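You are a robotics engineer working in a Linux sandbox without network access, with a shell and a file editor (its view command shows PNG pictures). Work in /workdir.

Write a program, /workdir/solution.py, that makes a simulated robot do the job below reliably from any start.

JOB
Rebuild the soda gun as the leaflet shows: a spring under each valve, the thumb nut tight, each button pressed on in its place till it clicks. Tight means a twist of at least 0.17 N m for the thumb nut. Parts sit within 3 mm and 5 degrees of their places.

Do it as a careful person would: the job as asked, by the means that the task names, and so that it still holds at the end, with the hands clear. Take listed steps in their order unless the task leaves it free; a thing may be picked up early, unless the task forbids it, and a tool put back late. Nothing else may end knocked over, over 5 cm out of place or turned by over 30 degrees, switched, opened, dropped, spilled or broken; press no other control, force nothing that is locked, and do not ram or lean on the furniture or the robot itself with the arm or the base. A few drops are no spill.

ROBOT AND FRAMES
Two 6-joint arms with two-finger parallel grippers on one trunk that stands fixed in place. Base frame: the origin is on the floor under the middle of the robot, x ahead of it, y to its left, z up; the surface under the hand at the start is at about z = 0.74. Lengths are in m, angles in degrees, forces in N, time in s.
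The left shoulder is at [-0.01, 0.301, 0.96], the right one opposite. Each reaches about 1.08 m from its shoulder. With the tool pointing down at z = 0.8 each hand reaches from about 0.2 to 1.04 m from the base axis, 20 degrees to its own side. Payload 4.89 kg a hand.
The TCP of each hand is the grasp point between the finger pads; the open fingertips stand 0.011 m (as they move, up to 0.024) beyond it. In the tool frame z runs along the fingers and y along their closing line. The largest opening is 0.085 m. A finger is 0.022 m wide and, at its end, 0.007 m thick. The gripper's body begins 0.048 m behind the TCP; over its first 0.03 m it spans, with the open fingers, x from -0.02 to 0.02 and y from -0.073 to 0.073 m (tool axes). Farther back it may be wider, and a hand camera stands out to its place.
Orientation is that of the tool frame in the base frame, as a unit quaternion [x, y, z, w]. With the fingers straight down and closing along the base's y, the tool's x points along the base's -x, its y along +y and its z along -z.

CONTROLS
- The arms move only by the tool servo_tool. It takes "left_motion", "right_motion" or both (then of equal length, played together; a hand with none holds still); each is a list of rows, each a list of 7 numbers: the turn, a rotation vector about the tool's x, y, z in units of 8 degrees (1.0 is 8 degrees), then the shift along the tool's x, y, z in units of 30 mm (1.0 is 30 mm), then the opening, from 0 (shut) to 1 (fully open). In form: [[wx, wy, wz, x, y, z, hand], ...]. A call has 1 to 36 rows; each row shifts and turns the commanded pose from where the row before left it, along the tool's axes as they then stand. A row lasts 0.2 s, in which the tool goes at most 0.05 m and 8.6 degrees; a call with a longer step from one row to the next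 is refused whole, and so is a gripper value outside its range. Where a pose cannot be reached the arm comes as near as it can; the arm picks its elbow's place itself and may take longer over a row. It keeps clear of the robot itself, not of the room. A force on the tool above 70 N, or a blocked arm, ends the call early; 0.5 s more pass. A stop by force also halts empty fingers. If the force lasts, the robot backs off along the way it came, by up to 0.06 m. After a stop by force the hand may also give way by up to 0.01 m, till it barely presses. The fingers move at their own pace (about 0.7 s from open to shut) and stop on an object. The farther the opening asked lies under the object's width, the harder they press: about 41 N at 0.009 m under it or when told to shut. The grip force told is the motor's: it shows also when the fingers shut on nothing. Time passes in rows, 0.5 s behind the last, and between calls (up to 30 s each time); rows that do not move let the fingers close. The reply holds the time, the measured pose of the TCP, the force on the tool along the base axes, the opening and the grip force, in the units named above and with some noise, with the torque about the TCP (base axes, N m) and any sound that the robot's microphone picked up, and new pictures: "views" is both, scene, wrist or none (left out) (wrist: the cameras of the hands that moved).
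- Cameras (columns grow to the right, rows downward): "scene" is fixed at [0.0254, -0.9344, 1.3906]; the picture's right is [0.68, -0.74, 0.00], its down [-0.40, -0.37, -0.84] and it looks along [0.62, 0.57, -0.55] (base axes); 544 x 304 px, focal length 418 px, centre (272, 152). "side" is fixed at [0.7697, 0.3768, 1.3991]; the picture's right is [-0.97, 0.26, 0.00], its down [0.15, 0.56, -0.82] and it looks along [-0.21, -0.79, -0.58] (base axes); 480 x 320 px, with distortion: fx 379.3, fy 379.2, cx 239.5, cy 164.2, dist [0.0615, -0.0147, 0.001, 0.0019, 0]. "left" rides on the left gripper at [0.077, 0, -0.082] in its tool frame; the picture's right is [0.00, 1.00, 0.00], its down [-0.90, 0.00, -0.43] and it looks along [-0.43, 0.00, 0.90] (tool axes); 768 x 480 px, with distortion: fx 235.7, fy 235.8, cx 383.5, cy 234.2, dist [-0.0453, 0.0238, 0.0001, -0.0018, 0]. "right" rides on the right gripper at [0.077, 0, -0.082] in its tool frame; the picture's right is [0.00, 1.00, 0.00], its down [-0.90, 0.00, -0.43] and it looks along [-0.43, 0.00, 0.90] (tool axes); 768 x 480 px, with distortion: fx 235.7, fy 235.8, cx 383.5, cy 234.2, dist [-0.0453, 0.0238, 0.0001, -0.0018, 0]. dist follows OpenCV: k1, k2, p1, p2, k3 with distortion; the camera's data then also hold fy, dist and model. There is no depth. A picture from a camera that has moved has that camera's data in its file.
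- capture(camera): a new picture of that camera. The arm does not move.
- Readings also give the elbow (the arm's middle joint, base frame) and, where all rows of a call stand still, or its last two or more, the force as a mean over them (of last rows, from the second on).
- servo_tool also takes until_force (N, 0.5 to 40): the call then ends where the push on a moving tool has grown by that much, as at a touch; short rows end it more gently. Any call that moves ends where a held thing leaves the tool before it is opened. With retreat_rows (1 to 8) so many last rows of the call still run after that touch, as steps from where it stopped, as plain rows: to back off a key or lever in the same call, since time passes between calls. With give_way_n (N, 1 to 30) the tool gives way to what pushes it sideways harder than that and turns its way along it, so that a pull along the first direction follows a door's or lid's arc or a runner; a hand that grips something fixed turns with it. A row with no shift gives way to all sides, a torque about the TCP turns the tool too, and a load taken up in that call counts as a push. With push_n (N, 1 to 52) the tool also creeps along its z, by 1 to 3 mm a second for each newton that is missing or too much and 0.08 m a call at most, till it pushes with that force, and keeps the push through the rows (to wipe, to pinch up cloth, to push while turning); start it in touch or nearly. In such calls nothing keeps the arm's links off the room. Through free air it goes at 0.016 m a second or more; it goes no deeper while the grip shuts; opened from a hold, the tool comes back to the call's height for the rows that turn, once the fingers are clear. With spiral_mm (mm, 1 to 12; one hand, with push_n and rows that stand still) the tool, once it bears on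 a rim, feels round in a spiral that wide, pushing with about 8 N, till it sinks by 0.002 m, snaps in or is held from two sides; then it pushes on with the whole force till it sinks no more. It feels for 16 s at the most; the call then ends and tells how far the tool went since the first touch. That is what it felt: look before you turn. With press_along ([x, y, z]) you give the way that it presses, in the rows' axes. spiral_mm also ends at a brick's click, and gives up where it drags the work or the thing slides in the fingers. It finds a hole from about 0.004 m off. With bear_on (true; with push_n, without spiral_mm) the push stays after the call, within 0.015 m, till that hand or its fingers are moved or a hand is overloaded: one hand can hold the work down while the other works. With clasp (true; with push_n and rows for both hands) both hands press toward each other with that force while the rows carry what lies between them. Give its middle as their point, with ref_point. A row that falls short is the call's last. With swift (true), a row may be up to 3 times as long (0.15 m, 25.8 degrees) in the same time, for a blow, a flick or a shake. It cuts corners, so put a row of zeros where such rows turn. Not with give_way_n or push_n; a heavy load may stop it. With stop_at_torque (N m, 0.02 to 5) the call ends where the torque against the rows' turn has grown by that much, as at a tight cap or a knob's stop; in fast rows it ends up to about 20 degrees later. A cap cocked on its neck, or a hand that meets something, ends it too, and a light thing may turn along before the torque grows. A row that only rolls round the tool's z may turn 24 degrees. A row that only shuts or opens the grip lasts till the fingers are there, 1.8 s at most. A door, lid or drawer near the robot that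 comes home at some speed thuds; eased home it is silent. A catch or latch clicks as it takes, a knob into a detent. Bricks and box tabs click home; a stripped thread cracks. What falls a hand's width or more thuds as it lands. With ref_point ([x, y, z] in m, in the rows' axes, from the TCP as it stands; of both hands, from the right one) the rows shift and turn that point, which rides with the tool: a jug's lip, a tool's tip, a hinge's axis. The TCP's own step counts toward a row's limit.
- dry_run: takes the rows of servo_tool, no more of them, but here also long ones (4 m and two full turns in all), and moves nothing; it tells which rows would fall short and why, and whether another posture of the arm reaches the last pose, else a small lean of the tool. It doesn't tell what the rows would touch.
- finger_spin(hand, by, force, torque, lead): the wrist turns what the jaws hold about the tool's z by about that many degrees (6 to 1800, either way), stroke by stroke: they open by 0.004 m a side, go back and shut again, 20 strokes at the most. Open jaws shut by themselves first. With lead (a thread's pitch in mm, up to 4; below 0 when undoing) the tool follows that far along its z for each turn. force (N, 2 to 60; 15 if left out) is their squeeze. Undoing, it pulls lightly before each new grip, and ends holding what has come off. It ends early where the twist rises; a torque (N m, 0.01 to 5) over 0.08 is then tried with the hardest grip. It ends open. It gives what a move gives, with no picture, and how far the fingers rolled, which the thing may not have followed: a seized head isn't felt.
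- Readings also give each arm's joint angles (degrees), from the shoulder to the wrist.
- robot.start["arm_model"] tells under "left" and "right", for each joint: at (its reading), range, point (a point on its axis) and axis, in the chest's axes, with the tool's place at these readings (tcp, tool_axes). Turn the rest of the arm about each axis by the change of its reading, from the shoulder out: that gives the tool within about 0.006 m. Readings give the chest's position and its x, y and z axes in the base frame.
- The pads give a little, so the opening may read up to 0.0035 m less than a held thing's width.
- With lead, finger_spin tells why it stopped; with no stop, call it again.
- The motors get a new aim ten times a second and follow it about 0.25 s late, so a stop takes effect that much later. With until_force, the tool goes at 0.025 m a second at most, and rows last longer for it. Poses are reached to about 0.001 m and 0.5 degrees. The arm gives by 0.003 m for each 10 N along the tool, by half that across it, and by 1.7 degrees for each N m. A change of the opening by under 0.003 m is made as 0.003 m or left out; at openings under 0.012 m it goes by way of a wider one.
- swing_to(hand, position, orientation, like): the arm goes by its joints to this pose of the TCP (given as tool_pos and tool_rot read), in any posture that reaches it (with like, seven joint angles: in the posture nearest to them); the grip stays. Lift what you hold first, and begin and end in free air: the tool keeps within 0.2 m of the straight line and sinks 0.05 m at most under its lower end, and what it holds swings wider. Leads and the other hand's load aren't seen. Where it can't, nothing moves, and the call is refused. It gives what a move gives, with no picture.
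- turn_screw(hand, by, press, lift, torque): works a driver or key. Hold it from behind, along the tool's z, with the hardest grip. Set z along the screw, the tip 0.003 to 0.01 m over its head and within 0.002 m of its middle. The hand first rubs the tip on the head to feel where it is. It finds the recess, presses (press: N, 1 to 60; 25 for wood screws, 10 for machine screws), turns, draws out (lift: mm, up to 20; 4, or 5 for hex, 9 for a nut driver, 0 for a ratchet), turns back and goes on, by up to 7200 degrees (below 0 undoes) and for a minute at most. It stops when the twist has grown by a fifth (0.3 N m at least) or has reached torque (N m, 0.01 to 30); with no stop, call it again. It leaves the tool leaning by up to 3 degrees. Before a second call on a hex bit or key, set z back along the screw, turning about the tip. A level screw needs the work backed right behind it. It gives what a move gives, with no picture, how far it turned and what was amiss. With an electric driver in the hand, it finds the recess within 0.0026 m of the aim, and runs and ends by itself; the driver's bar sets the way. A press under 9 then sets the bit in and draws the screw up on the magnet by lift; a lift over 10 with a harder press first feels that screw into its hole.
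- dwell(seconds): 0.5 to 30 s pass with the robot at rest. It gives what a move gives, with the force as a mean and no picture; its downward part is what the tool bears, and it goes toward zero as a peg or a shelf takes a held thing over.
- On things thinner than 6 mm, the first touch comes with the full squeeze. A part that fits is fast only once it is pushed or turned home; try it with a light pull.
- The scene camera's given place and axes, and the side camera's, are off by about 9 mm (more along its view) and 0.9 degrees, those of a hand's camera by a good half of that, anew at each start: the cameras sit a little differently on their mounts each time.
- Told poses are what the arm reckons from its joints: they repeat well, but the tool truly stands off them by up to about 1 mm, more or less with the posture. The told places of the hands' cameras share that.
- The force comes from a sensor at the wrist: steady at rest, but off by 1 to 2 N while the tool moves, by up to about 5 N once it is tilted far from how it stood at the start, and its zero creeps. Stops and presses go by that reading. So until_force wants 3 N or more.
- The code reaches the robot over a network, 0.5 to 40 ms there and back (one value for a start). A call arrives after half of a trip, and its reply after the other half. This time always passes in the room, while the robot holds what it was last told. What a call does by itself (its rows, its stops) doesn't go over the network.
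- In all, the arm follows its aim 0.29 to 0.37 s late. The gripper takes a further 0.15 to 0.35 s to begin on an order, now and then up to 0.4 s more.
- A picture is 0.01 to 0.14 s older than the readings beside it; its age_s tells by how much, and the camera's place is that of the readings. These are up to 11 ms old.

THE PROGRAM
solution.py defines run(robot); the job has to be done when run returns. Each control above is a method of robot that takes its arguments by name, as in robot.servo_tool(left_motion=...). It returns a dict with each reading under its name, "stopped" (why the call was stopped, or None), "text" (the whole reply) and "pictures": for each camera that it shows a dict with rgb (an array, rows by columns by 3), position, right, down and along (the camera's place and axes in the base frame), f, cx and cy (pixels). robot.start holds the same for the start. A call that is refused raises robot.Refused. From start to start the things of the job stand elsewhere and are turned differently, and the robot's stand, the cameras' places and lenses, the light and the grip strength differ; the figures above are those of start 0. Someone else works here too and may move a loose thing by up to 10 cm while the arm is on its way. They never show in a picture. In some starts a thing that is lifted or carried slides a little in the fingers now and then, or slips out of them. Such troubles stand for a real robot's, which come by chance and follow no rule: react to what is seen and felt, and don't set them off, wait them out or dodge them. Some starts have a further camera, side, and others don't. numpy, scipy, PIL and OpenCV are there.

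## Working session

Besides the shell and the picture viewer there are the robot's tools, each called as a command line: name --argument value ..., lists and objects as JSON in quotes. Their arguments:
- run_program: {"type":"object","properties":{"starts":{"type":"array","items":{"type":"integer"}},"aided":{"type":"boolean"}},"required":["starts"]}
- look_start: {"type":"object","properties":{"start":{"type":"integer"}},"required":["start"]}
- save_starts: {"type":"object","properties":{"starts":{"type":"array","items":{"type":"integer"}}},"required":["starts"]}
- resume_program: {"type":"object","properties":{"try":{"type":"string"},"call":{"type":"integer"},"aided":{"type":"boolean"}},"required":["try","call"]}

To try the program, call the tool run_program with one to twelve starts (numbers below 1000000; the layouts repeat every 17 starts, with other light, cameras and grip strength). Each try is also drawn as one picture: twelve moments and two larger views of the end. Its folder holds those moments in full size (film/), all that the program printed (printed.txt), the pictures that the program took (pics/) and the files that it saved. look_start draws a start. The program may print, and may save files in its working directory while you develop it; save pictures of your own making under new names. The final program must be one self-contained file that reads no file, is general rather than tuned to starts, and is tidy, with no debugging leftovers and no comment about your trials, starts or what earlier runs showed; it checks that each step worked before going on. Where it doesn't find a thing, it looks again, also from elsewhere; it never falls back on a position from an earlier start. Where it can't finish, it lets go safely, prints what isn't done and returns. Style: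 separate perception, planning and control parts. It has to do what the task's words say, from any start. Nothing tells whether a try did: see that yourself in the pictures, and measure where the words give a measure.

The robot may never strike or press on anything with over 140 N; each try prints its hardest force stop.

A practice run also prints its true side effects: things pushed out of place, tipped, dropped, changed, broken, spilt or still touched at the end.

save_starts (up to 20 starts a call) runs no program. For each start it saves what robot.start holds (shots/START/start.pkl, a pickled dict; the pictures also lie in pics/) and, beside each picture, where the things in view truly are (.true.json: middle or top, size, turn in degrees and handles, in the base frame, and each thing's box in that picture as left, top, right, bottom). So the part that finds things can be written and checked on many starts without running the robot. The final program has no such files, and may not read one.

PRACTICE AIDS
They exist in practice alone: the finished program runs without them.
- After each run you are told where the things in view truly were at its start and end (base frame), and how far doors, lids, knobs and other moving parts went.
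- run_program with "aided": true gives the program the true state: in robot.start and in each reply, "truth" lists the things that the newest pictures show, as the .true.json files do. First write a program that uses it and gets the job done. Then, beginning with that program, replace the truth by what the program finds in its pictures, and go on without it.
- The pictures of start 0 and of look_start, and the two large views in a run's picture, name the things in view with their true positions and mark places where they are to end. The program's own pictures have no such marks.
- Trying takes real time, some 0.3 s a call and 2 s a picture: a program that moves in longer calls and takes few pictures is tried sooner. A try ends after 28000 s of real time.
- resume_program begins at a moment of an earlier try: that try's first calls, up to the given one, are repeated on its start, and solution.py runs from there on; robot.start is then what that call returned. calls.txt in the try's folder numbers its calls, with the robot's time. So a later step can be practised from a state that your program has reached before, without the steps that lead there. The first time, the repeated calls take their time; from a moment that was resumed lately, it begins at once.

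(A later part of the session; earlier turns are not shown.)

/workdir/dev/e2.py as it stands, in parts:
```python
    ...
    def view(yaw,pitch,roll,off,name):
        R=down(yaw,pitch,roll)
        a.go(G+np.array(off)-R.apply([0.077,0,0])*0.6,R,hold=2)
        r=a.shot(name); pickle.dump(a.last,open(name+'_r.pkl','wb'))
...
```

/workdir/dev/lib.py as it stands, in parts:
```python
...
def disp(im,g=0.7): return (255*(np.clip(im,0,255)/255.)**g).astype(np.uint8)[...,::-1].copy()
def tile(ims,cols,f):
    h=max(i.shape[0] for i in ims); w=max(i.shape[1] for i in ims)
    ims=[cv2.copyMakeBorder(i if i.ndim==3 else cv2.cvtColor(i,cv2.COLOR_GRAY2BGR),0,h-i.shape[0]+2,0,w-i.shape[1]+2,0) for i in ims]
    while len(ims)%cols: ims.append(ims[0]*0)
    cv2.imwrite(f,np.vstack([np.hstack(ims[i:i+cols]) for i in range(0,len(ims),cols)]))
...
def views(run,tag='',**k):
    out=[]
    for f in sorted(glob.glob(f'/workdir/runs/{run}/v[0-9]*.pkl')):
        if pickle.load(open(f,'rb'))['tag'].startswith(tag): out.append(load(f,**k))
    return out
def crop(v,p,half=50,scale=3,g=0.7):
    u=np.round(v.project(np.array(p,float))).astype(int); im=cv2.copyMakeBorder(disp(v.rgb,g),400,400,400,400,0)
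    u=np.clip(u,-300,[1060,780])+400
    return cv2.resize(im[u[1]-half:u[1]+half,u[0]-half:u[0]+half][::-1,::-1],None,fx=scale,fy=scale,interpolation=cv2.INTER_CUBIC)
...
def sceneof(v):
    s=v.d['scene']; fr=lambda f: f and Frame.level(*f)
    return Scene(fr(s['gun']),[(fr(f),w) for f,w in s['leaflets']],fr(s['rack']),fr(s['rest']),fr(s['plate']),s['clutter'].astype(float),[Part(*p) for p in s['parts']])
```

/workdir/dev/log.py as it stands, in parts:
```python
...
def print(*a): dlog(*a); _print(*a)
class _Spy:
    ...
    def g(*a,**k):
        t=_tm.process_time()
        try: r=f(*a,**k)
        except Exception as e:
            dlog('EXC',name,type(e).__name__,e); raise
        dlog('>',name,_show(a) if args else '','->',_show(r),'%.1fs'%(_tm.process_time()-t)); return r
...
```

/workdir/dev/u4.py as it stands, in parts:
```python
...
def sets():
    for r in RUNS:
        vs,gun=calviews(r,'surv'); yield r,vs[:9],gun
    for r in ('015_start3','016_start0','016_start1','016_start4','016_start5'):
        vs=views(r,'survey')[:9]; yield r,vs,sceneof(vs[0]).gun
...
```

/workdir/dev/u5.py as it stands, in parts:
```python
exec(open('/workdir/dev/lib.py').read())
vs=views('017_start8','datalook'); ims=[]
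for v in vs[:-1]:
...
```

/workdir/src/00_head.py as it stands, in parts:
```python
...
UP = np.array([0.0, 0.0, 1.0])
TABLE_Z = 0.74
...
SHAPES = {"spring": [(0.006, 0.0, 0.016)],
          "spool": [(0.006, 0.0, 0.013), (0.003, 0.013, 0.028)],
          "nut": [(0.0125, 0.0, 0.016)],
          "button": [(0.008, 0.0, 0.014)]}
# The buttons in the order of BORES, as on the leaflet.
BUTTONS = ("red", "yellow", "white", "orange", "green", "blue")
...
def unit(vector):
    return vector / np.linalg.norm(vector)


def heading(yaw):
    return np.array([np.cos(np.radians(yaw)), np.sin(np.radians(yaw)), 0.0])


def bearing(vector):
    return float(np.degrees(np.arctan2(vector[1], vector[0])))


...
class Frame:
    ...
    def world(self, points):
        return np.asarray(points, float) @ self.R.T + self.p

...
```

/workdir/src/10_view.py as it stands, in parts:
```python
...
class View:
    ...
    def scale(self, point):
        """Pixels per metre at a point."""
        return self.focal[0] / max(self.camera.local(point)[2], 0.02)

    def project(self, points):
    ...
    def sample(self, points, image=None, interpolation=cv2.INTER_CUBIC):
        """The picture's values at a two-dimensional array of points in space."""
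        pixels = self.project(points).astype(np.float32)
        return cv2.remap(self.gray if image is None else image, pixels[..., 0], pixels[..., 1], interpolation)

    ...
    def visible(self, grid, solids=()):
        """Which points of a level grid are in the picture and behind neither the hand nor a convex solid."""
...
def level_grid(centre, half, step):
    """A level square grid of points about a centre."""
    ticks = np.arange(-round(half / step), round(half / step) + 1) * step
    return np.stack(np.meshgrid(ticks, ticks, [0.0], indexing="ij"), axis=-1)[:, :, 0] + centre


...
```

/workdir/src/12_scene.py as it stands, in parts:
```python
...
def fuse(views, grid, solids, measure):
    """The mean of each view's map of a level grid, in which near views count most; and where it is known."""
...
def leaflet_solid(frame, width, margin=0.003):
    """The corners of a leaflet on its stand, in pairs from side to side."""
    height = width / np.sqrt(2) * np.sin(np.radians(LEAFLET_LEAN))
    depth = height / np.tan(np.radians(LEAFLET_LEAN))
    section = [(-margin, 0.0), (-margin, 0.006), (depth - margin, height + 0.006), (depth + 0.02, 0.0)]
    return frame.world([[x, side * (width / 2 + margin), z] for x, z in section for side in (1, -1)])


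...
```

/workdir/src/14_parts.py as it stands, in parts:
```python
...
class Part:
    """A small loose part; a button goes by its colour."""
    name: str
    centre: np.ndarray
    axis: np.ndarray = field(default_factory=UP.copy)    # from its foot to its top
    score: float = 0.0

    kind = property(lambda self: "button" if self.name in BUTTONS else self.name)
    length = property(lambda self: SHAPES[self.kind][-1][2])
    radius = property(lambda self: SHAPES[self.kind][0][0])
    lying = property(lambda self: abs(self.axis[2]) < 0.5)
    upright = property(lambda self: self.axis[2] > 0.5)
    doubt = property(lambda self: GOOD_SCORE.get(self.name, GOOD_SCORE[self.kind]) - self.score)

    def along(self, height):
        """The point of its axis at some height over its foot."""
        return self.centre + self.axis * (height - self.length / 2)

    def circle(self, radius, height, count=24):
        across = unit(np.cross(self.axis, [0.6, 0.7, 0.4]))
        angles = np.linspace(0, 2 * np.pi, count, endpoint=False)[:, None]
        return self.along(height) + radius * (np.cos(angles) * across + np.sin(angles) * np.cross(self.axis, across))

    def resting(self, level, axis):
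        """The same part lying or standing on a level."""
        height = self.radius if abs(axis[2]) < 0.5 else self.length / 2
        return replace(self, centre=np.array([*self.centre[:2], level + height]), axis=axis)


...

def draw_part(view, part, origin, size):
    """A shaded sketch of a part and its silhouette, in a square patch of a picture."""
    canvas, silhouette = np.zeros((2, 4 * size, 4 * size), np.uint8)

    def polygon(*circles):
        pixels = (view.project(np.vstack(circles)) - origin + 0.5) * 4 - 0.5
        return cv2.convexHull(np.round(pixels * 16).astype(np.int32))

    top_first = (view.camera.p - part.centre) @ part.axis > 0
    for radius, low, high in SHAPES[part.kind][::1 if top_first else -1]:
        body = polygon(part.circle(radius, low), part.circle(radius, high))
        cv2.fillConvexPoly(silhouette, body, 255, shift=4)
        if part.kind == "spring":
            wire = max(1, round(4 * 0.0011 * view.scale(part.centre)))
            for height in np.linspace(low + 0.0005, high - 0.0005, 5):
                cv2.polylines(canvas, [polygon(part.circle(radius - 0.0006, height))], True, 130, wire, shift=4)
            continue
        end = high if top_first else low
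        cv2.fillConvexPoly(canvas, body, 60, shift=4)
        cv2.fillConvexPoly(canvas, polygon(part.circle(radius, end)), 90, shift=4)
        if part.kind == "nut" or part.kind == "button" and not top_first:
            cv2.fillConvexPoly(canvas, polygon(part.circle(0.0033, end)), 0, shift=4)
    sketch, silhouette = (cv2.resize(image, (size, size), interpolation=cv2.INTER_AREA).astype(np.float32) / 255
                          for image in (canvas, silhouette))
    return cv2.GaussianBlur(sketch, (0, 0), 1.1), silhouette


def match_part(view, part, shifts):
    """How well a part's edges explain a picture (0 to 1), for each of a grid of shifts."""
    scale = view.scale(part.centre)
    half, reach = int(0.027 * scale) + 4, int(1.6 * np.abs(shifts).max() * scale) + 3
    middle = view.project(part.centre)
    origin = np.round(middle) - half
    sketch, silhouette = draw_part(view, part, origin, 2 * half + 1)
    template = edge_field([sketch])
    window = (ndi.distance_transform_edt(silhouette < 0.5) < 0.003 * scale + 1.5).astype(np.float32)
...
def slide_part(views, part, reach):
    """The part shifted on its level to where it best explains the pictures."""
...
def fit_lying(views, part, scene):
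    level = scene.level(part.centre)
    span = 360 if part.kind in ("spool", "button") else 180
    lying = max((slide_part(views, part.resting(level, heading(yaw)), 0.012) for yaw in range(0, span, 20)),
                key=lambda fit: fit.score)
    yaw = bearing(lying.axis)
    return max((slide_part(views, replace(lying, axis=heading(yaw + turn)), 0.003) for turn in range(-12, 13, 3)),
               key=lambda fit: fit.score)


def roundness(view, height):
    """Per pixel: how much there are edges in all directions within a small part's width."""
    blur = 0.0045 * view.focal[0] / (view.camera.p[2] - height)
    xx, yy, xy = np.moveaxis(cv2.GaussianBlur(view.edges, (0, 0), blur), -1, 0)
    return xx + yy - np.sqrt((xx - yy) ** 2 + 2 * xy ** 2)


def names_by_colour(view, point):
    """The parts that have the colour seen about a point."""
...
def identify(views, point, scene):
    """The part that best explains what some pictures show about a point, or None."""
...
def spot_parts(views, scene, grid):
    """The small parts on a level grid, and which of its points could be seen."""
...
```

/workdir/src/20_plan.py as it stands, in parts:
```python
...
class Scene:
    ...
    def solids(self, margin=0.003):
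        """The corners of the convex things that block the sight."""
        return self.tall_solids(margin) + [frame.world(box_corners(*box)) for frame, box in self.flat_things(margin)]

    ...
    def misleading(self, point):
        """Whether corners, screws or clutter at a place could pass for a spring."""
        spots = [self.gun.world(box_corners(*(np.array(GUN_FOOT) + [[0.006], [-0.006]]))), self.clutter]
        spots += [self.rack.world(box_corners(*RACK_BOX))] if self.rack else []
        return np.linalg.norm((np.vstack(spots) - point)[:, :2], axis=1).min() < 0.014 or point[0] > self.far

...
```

View /workdir/pics/a.png

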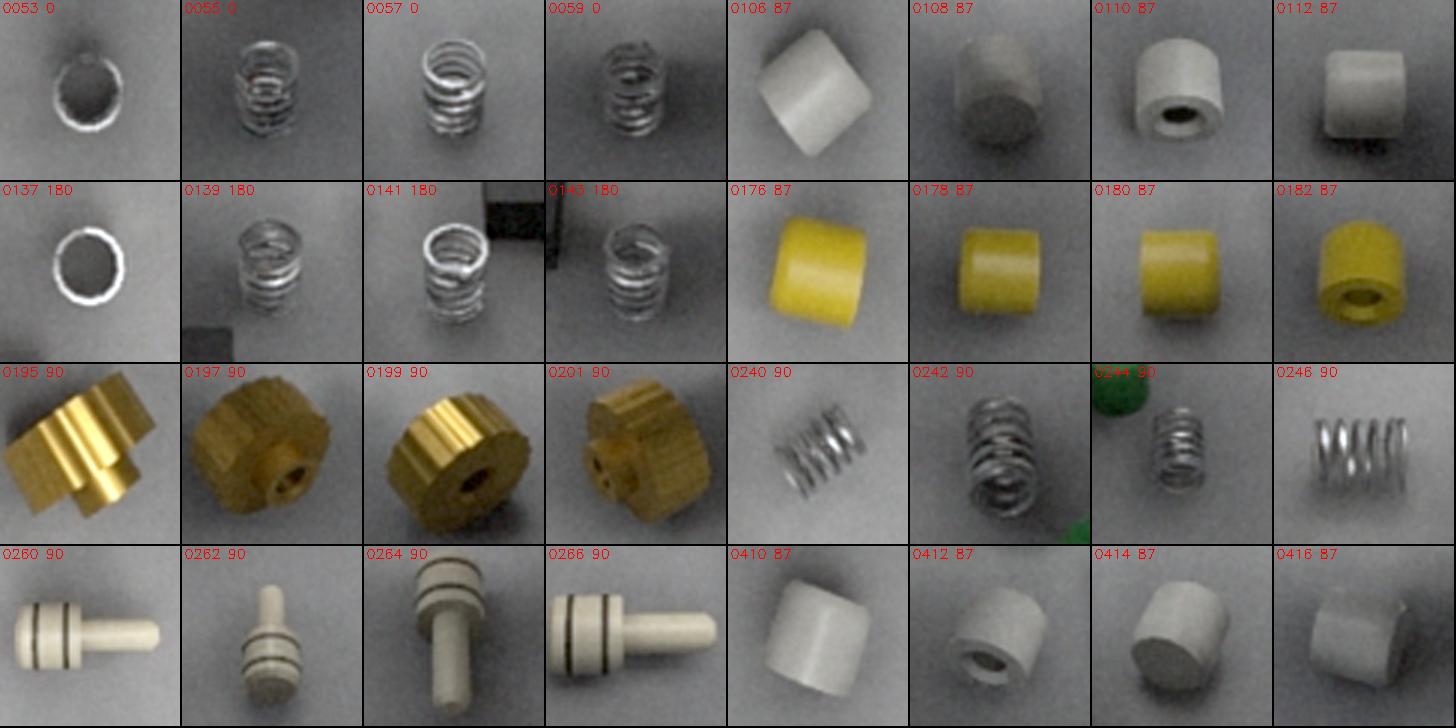

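```bash
cd /workdir; cat > dev/u6.py <<'E'
exec(open('/workdir/dev/lib.py').read())
ims=[]
for run,p in (('017_start8',[0.753,-0.534,0.748]),('016_start0',[0.765,-0.657,0.748]),('016_start1',[0.342,-0.318,0.748])):
    vs=views(run,'survey')[:9]+views(run,'inspect nut')
    vs=[v for v in vs if v.visible(level_grid(p,0.004,0.004)).all()]
    vs.sort(key=lambda v:np.linalg.norm(v.camera.p-p))
    for v in vs[:3]: ims.append(crop(v,p,32,2.5))
tile(ims,9,'pics/a.png')
a=cv2.imread('pics/a.png')
ims=[]
for run in ('017_start8','016_start0','016_start1','016_start4'):
    vs=views(run,'survey')[:9]+views(run,'inspect')[:12]+views(run,'cal'); sc=sceneof(views(run,'inspect')[0]); fr,w=sc.leaflets[0]
    c=leaflet_solid(fr,w,0); g=c[2]+(np.linspace(0,1,720)[None,:,None]*(c[3]-c[2])+np.linspace(1,0,500)[:,None,None]*(c[4]-c[2]))
    best=max(vs,key=lambda v:(v.visible(g).mean())*v.scale(g[250,360])**0.3)
    ims.append(disp(best.sample(g,best.rgb),1))
tile(ims,2,'pics/b.png'); b=cv2.imread('pics/b.png'); tile([a,b],1,'pics/c.png')
c=np.vstack([cv2.copyMakeBorder(a,0,0,0,max(0,b.shape[1]-a.shape[1]),0)[:,:b.shape[1]],b]); cv2.imwrite('pics/a.png',c)
E
python3 dev/u6.py
```

```text
(no output)
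```

View /workdir/pics/a.png

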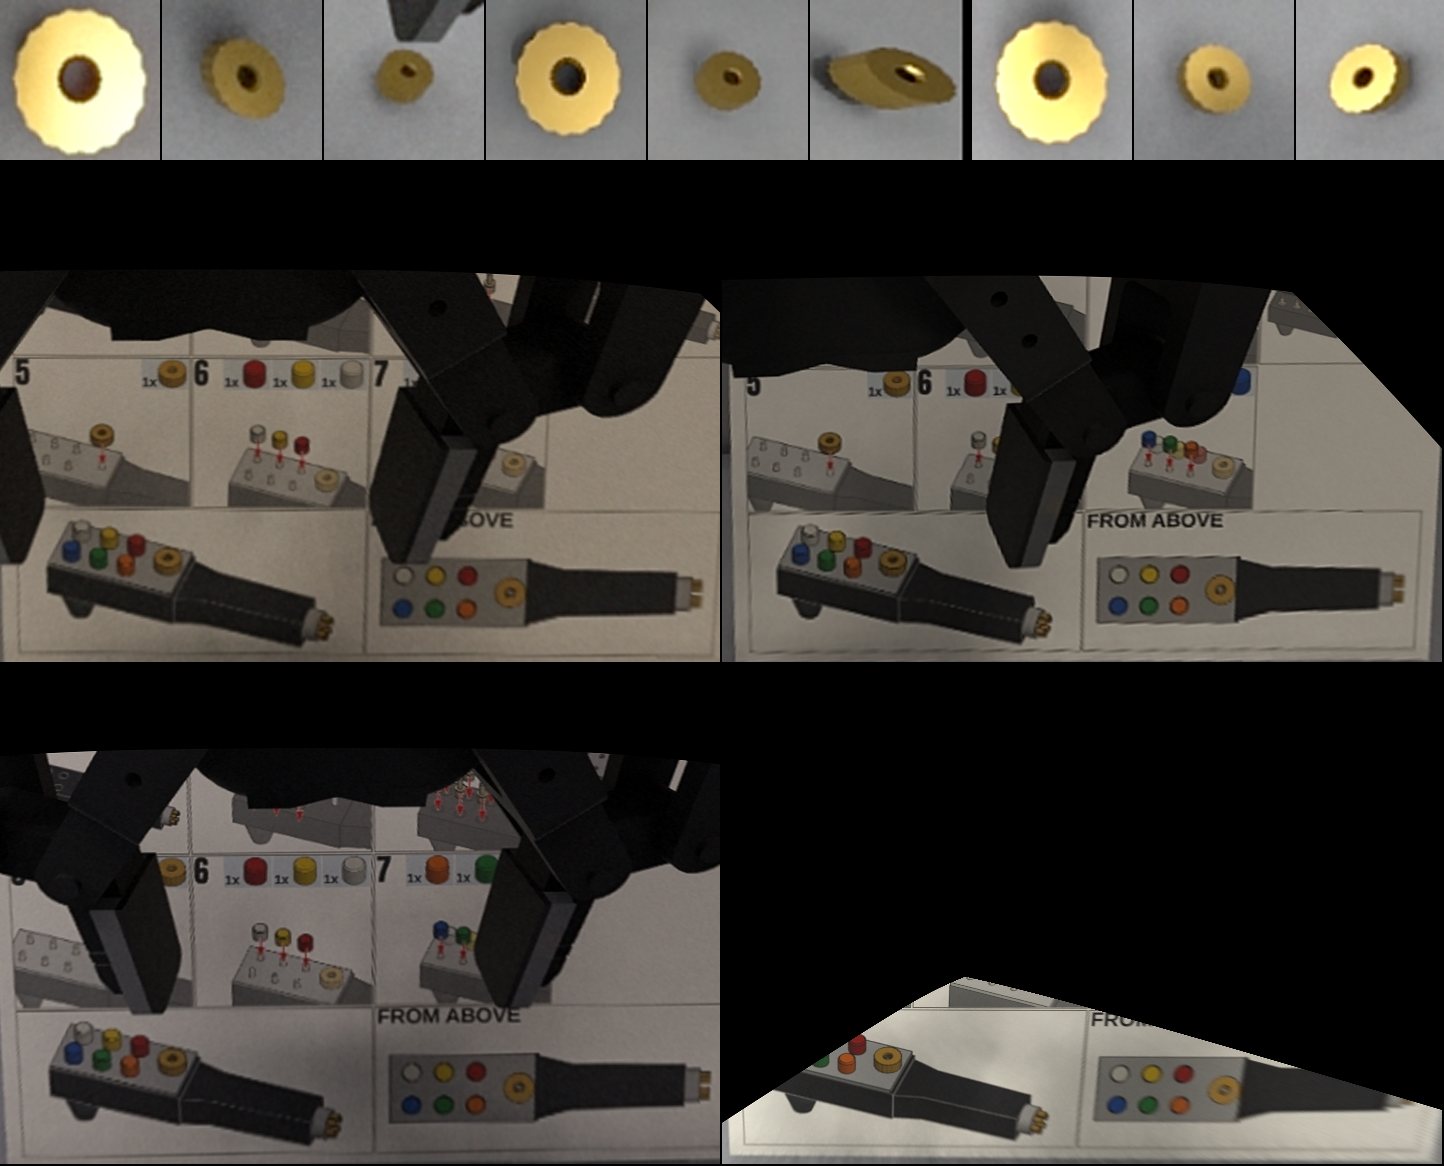

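```bash
cd /workdir; python3 - <<'E'
f='src/00_head.py'; s=open(f).read()
s=s.replace('''          "nut": [(0.0125, 0.0, 0.016)],''','''          "nut": [(0.006, 0.0, 0.005), (0.0125, 0.005, 0.016)],''')
s=s.replace('''# The buttons in the order''','''SPOOL_RINGS = (0.0035, 0.0095)
# The buttons in the order''')
open(f,'w').write(s)
f='src/14_parts.py'; s=open(f).read()
s=s.replace('''    radius = property(lambda self: SHAPES[self.kind][0][0])
''','''    body = property(lambda self: max(SHAPES[self.kind]))
    radius = property(lambda self: self.body[0])
''')
a=s.index("def draw_part"); b=s.index("    sketch, silhouette = (cv2.resize")
s=s[:a]+'''def draw_part(view, part, origin, size):
    """A shaded sketch of a part and its silhouette, in a square patch of a picture."""
    canvas, silhouette = np.zeros((2, 4 * size, 4 * size), np.uint8)

    def pixels(points):
        return np.round(16 * ((view.project(points) - origin + 0.5) * 4 - 0.5)).astype(np.int32)

    def fill(image, shade, radius, *heights):
        points = np.vstack([part.circle(radius, height) for height in heights])
        cv2.fillConvexPoly(image, cv2.convexHull(pixels(points)), shade, shift=4)

    def line(shade, width, points):
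        width = max(1, round(4 * width * view.scale(part.centre)))
        cv2.polylines(canvas, [pixels(points)], False, shade, width, shift=4)

    sight = view.camera.p - part.centre
    top_first = sight @ part.axis > 0
    for radius, low, high in SHAPES[part.kind][::1 if top_first else -1]:
        fill(silhouette, 255, radius, low, high)
        if part.kind == "spring":
            for height in np.linspace(low + 0.0005, high - 0.0005, 5):
                line(130, 0.0011, part.circle(radius - 0.0006, height)[np.r_[0:24, 0]])
            continue
        end = high if top_first else low
        fill(canvas, 60, radius, low, high)
        for height in SPOOL_RINGS if part.kind == "spool" and low == 0 else ():
            ring = part.circle(radius, height)
            ring = np.roll(ring, 12 - np.argmax(ring @ sight), axis=0)
            line(0, 0.001, ring[6:19])
        fill(canvas, 90, radius, end)
        if part.kind == "button" and not top_first:
            fill(canvas, 65, 0.005, end)
        if part.kind == "nut" or part.kind == "button" and not top_first:
            fill(canvas, 0, 0.0032, end)
'''+s[b:]
open(f,'w').write(s)
E
cat > dev/u7.py <<'E'
exec(open('/workdir/dev/lib.py').read())
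vs=views('017_start8','datalook')[:-1]
names=['spring','white','spring','yellow','nut','spring','spool','white']
for k,name in enumerate(names):
    g=vs[4*k:4*k+4]; sc=sceneof(g[0]); v=g[0]
    t=min(v.d['truth'],key=lambda t:np.linalg.norm((np.array(t['centre'])-v.camera.p)[:2])); p=np.array(t['centre'])
    print(name,t['tilt'],t['yaw'],p,[names_by_colour(v,p) for v in g][:2])
    for label,gg in (('all',g),('top',g[:1])):
        P=Part(name,p); up=slide_part(gg,P.resting(TABLE_Z,UP),0.005); dn=slide_part(gg,P.resting(TABLE_Z,-UP),0.005)
        ly=fit_lying(gg,P,sc); y=bearing(ly.axis)
        oth=[slide_part(gg,replace(ly,axis=heading(y+d)),0.004).score for d in (180,90,-90)]
        print('   ',label,'up %.2f down %.2f lying %.2f yaw %.0f rev %.2f side %.2f %.2f'%(up.score,dn.score,ly.score,y,*oth),(ly.centre-p).round(4),[round(slide_part([v],ly if t['tilt']%180 else up,0.0005).score,2) for v in gg])
E
sed -i 's/span = 360 if part.kind in ("spool", "button") else 180/span = 180 if part.kind == "spring" else 360/' src/14_parts.py; python3 dev/u7.py
```

```text
spring 0 162.0 [ 0.49  -0.069  0.748] [['spring', 'white'], ['spring', 'white']]
    all up 0.54 down 0.54 lying 0.49 yaw 88 rev 0.49 side 0.39 0.39 [ 0.    -0.001 -0.002] [0.61, 0.55, 0.53, 0.51]
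    top up 0.61 down 0.61 lying 0.47 yaw 126 rev 0.47 side 0.42 0.42 [ 0.0005 -0.0025 -0.002 ] [0.62]
white 87 -50.0 [ 0.482 -0.216  0.748] [['spring', 'white'], ['spring', 'white']]
    all up 0.49 down 0.49 lying 0.56 yaw -143 rev 0.53 side 0.47 0.48 [0.0005 0.     0.    ] [0.65, 0.43, 0.68, 0.55]
    top up 0.58 down 0.55 lying 0.65 yaw 37 rev 0.64 side 0.65 0.65 [0.0002 0.     0.    ] [0.65]
spring 180 -83.0 [ 0.591 -0.308  0.748] [['spring', 'white'], ['spring', 'white']]
    all up 0.59 down 0.59 lying 0.47 yaw 86 rev 0.47 side 0.40 0.40 [ 0.0002 -0.0018 -0.002 ] [0.78, 0.53, 0.55, 0.53]
    top up 0.78 down 0.78 lying 0.46 yaw 123 rev 0.46 side 0.40 0.40 [ 0.0012 -0.002  -0.002 ] [0.79]
yellow 87 86.0 [ 0.427 -0.583  0.748] [['yellow', 'nut'], ['yellow', 'nut']]
    all up 0.64 down 0.66 lying 0.71 yaw -11 rev 0.70 side 0.63 0.63 [-0.0005  0.      0.    ] [0.72, 0.72, 0.68, 0.78]
    top up 0.64 down 0.66 lying 0.71 yaw -100 rev 0.70 side 0.72 0.72 [-0.0002  0.      0.    ] [0.71]
nut 90 -146.0 [ 0.713 -0.504  0.752] [['yellow', 'nut'], ['yellow', 'nut']]
    all up 0.51 down 0.49 lying 0.64 yaw -57 rev 0.55 side 0.44 0.44 [0.     0.0002 0.0005] [0.59, 0.73, 0.65, 0.68]
    top up 0.42 down 0.44 lying 0.59 yaw -57 rev 0.43 side 0.37 0.41 [0.0002 0.0002 0.0005] [0.59]
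spring 90 126.0 [ 0.721 -0.442  0.746] [['spring', 'white'], ['spring', 'white']]
    all up 0.47 down 0.47 lying 0.57 yaw 34 rev 0.57 side 0.41 0.41 [-0.0008 -0.0012  0.    ] [0.6, 0.59, 0.54, 0.56]
    top up 0.49 down 0.49 lying 0.60 yaw 34 rev 0.60 side 0.41 0.41 [-0.0012 -0.001   0.    ] [0.6]
spool 90 -89.0 [ 0.531 -0.41   0.746] [['spool', 'white'], ['spool', 'white']]
    all up 0.35 down 0.28 lying 0.66 yaw 180 rev 0.29 side 0.32 0.32 [0.0002 0.     0.    ] [0.74, 0.7, 0.63, 0.65]
    top up 0.39 down 0.37 lying 0.74 yaw -177 rev 0.33 side 0.33 0.38 [0.0002 0.0002 0.    ] [0.73]
white 87 -27.0 [ 0.526 -0.231  0.748] [['spring', 'white'], ['spring', 'white']]
    all up 0.48 down 0.45 lying 0.53 yaw -109 rev 0.50 side 0.45 0.45 [0.0002 0.0003 0.    ] [0.63, 0.53, 0.53, 0.54]
    top up 0.61 down 0.56 lying 0.62 yaw 160 rev 0.62 side 0.63 0.62 [-0.0002  0.0005  0.    ] [0.62]
```

```bash
cd /workdir; cat > dev/u8.py <<'E'
exec(open('/workdir/dev/lib.py').read())
import time
vs=views('017_start8','survey'); nums=[int(v.name[-8:-4]) for v in vs]
groups=[[]]
for v,n,m in zip(vs,nums,[0]+nums):
    if n-m>12 and groups[-1]: groups.append([])
    groups[-1].append(v)
print([len(g) for g in groups])
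sc=sceneof(views('017_start8','datalook')[-2]); sc.parts=[]
grid = level_grid([sc.gun.p[0] - 0.06, sc.gun.p[1] - 0.07, TABLE_Z + 0.007], 0.46, 0.002)
ims=[]
for g in groups[-2:]:
    t=time.time(); parts,_=spot_parts(g,sc,grid); print('%.0fs'%(time.time()-t))
    for p in parts:
        v=min((v for v in g if v.visible(level_grid(p.centre,0.004,0.004)).all()),key=lambda v:np.linalg.norm(v.camera.p-p.centre),default=g[0])
        im=crop(v,p.centre,22,2.5); cv2.putText(im,'%s %s %.2f'%(p.name[:6],'L' if p.lying else 'U' if p.upright else 'D',p.score),(1,11),0,0.4,(0,0,255)); 
        cv2.putText(im,'%.2f %.2f'%tuple(p.centre[:2]),(1,106),0,0.4,(0,0,255)); ims.append(im)
    while len(ims)%13: ims.append(ims[0]*0)
tile(ims,13,'pics/a.png')
E
python3 dev/u8.py
```

```text
[9, 15, 15, 9]
27s
12s
```

View /workdir/pics/a.png

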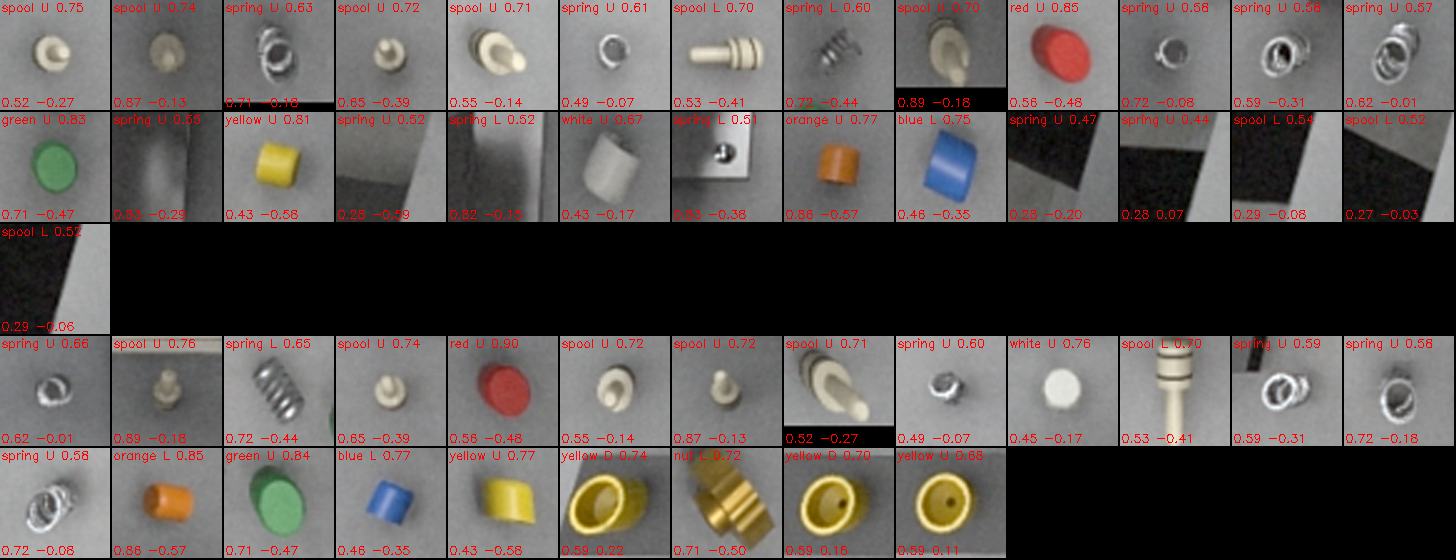

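```bash
cd /workdir; cat > dev/u9.py <<'E'
exec(open('/workdir/dev/lib.py').read())
def socket(views, part):
    view = max(views, key=lambda view: unit(part.centre - view.camera.p) @ part.axis)
    inner, outer = (np.median(np.log(view.sample(part.circle(r, 0.0)[None]).clip(0) + 6)) for r in (0.0015, 0.0063))
    return round(float(outer - inner),2), round(float(unit(part.centre - view.camera.p) @ part.axis),2)
vs=views('017_start8','datalook')[:-1]
for k,name in ((1,'white'),(3,'yellow'),(7,'white')):
    g=vs[4*k:4*k+4]; sc=sceneof(g[0]); v=g[0]
    t=min(v.d['truth'],key=lambda t:np.linalg.norm((np.array(t['centre'])-v.camera.p)[:2])); p=np.array(t['centre'])
    ly=fit_lying(g,Part(name,p),sc); print(name,socket(g,ly),socket(g,replace(ly,axis=-ly.axis)))
for run in ('015_start3','016_start0','016_start1','017_start8'):
    out=[]
    for v in views(run,'inspect'):
        n=v.tag.split()[1]
        if n not in BUTTONS: continue
        p=np.array([float(x) for x in v.tag.split()[2:5]]); sc=sceneof(v)
        up=slide_part([v],slide_part([v],Part(n,p).resting(TABLE_Z,UP),0.008),0.002); dn=slide_part([v],replace(up,axis=-UP),0.002)
        out.append('%s %.2f/%.2f %.2f'%(n[:3],up.score,dn.score,socket([v],replace(up,axis=-UP))[0]))
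    print(run,' | '.join(out))
E
python3 dev/u9.py
```

```text
white (1.75, 0.64) (0.05, 0.64)
yellow (0.44, 0.64) (-0.12, 0.01)
white (0.64, 0.6) (-0.03, 0.61)
015_start3 red 0.82/0.72 0.00 | yel 0.85/0.74 0.01 | whi 0.74/0.65 -0.01 | ora 0.85/0.71 -0.01 | gre 0.79/0.70 -0.05 | blu 0.82/0.73 0.01
016_start0 red 0.87/0.75 -0.01 | yel 0.89/0.75 0.00 | whi 0.80/0.65 0.01 | ora 0.89/0.74 -0.01 | gre 0.83/0.71 0.03 | blu 0.85/0.71 -0.00
016_start1 red 0.84/0.72 0.01 | yel 0.86/0.72 0.03 | whi 0.72/0.59 -0.00 | ora 0.84/0.73 0.02 | gre 0.78/0.69 0.02 | blu 0.80/0.68 0.00
017_start8 whi 0.74/0.61 0.01 | whi 0.73/0.59 0.02 | red 0.78/0.66 0.03 | blu 0.80/0.68 -0.01 | blu 0.10/0.09 -0.02 | blu 0.80/0.69 -0.02 | yel 0.87/0.71 -0.00 | gre 0.74/0.66 -0.05 | gre 0.81/0.67 -0.02 | ora 0.86/0.71 -0.02 | whi 0.59/0.55 -0.19 | whi 0.61/0.60 -0.20 | whi 0.63/0.83 0.85 | whi 0.54/0.47 -0.06 | whi 0.62/0.53 -0.09 | whi 0.62/0.54 -0.08 | whi 0.59/0.53 -0.15 | whi 0.63/0.81 0.78 | whi 0.56/0.49 -0.08 | whi 0.63/0.54 -0.06 | whi 0.70/0.58 0.01 | whi 0.70/0.57 -0.01
```

```bash
cd /workdir; cat > dev/u10.py <<'E'
exec(open('/workdir/dev/lib.py').read())
ims=[]
vs=[v for v in views('017_start8','inspect white')]
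for v in (vs[0],vs[-2]):
    p=np.array([float(x) for x in v.tag.split()[2:5]]); sc=sceneof(v)
    g=level_grid([*p[:2],TABLE_Z+0.007],0.055,0.002)
    r,seen=fuse([v],g,sc.solids(),lambda view: view.sample(g, roundness(view, g[0,0,2])))
    f=identify([v],p,sc)
    print(p,r[24:32,24:32].max(),names_by_colour(v,p),f,sc.misleading(p)); ims.append(crop(v,p,40,3))
tile(ims,2,'pics/a.png')
E
python3 dev/u10.py
```

```text
[ 0.8264 -0.4126  0.747 ] 0.20408476889133453 ['spring', 'white'] Part(name='white', centre=array([ 0.8262, -0.4129,  0.747 ]), axis=array([0., 0., 1.]), score=0.7336865067481995) False
[ 0.4502 -0.1689  0.747 ] 0.20399287343025205 ['spring', 'white'] Part(name='white', centre=array([ 0.4507, -0.1691,  0.747 ]), axis=array([0., 0., 1.]), score=0.6941372156143188) False
```

```bash
cd /workdir; cat > dev/u11.py <<'E'
exec(open('/workdir/dev/lib.py').read())
ims=[]
for run in ('016_start4','016_start5'):
    vs=views(run,'survey'); gun=sceneof(vs[0]).gun
    for v in vs:
        n=int(v.name[-8:-4]); d=np.linalg.norm((v.camera.p-gun.p)[:2])
        if d<0.075 and v.visible(level_grid(gun.p,0.03,0.01)).all() and n<310:
            g=gun.world(level_grid([0.012,0,0],0.066,0.0004)[:,80:-80]); im=disp(v.sample(g,v.rgb),0.6)
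            cv2.putText(im,'%d %.3f'%(n,d),(1,11),0,0.4,(0,0,255)); ims.append(im)
tile(ims[:8],8,'pics/a.png')
E
python3 dev/u11.py
```

```text
(no output)
```

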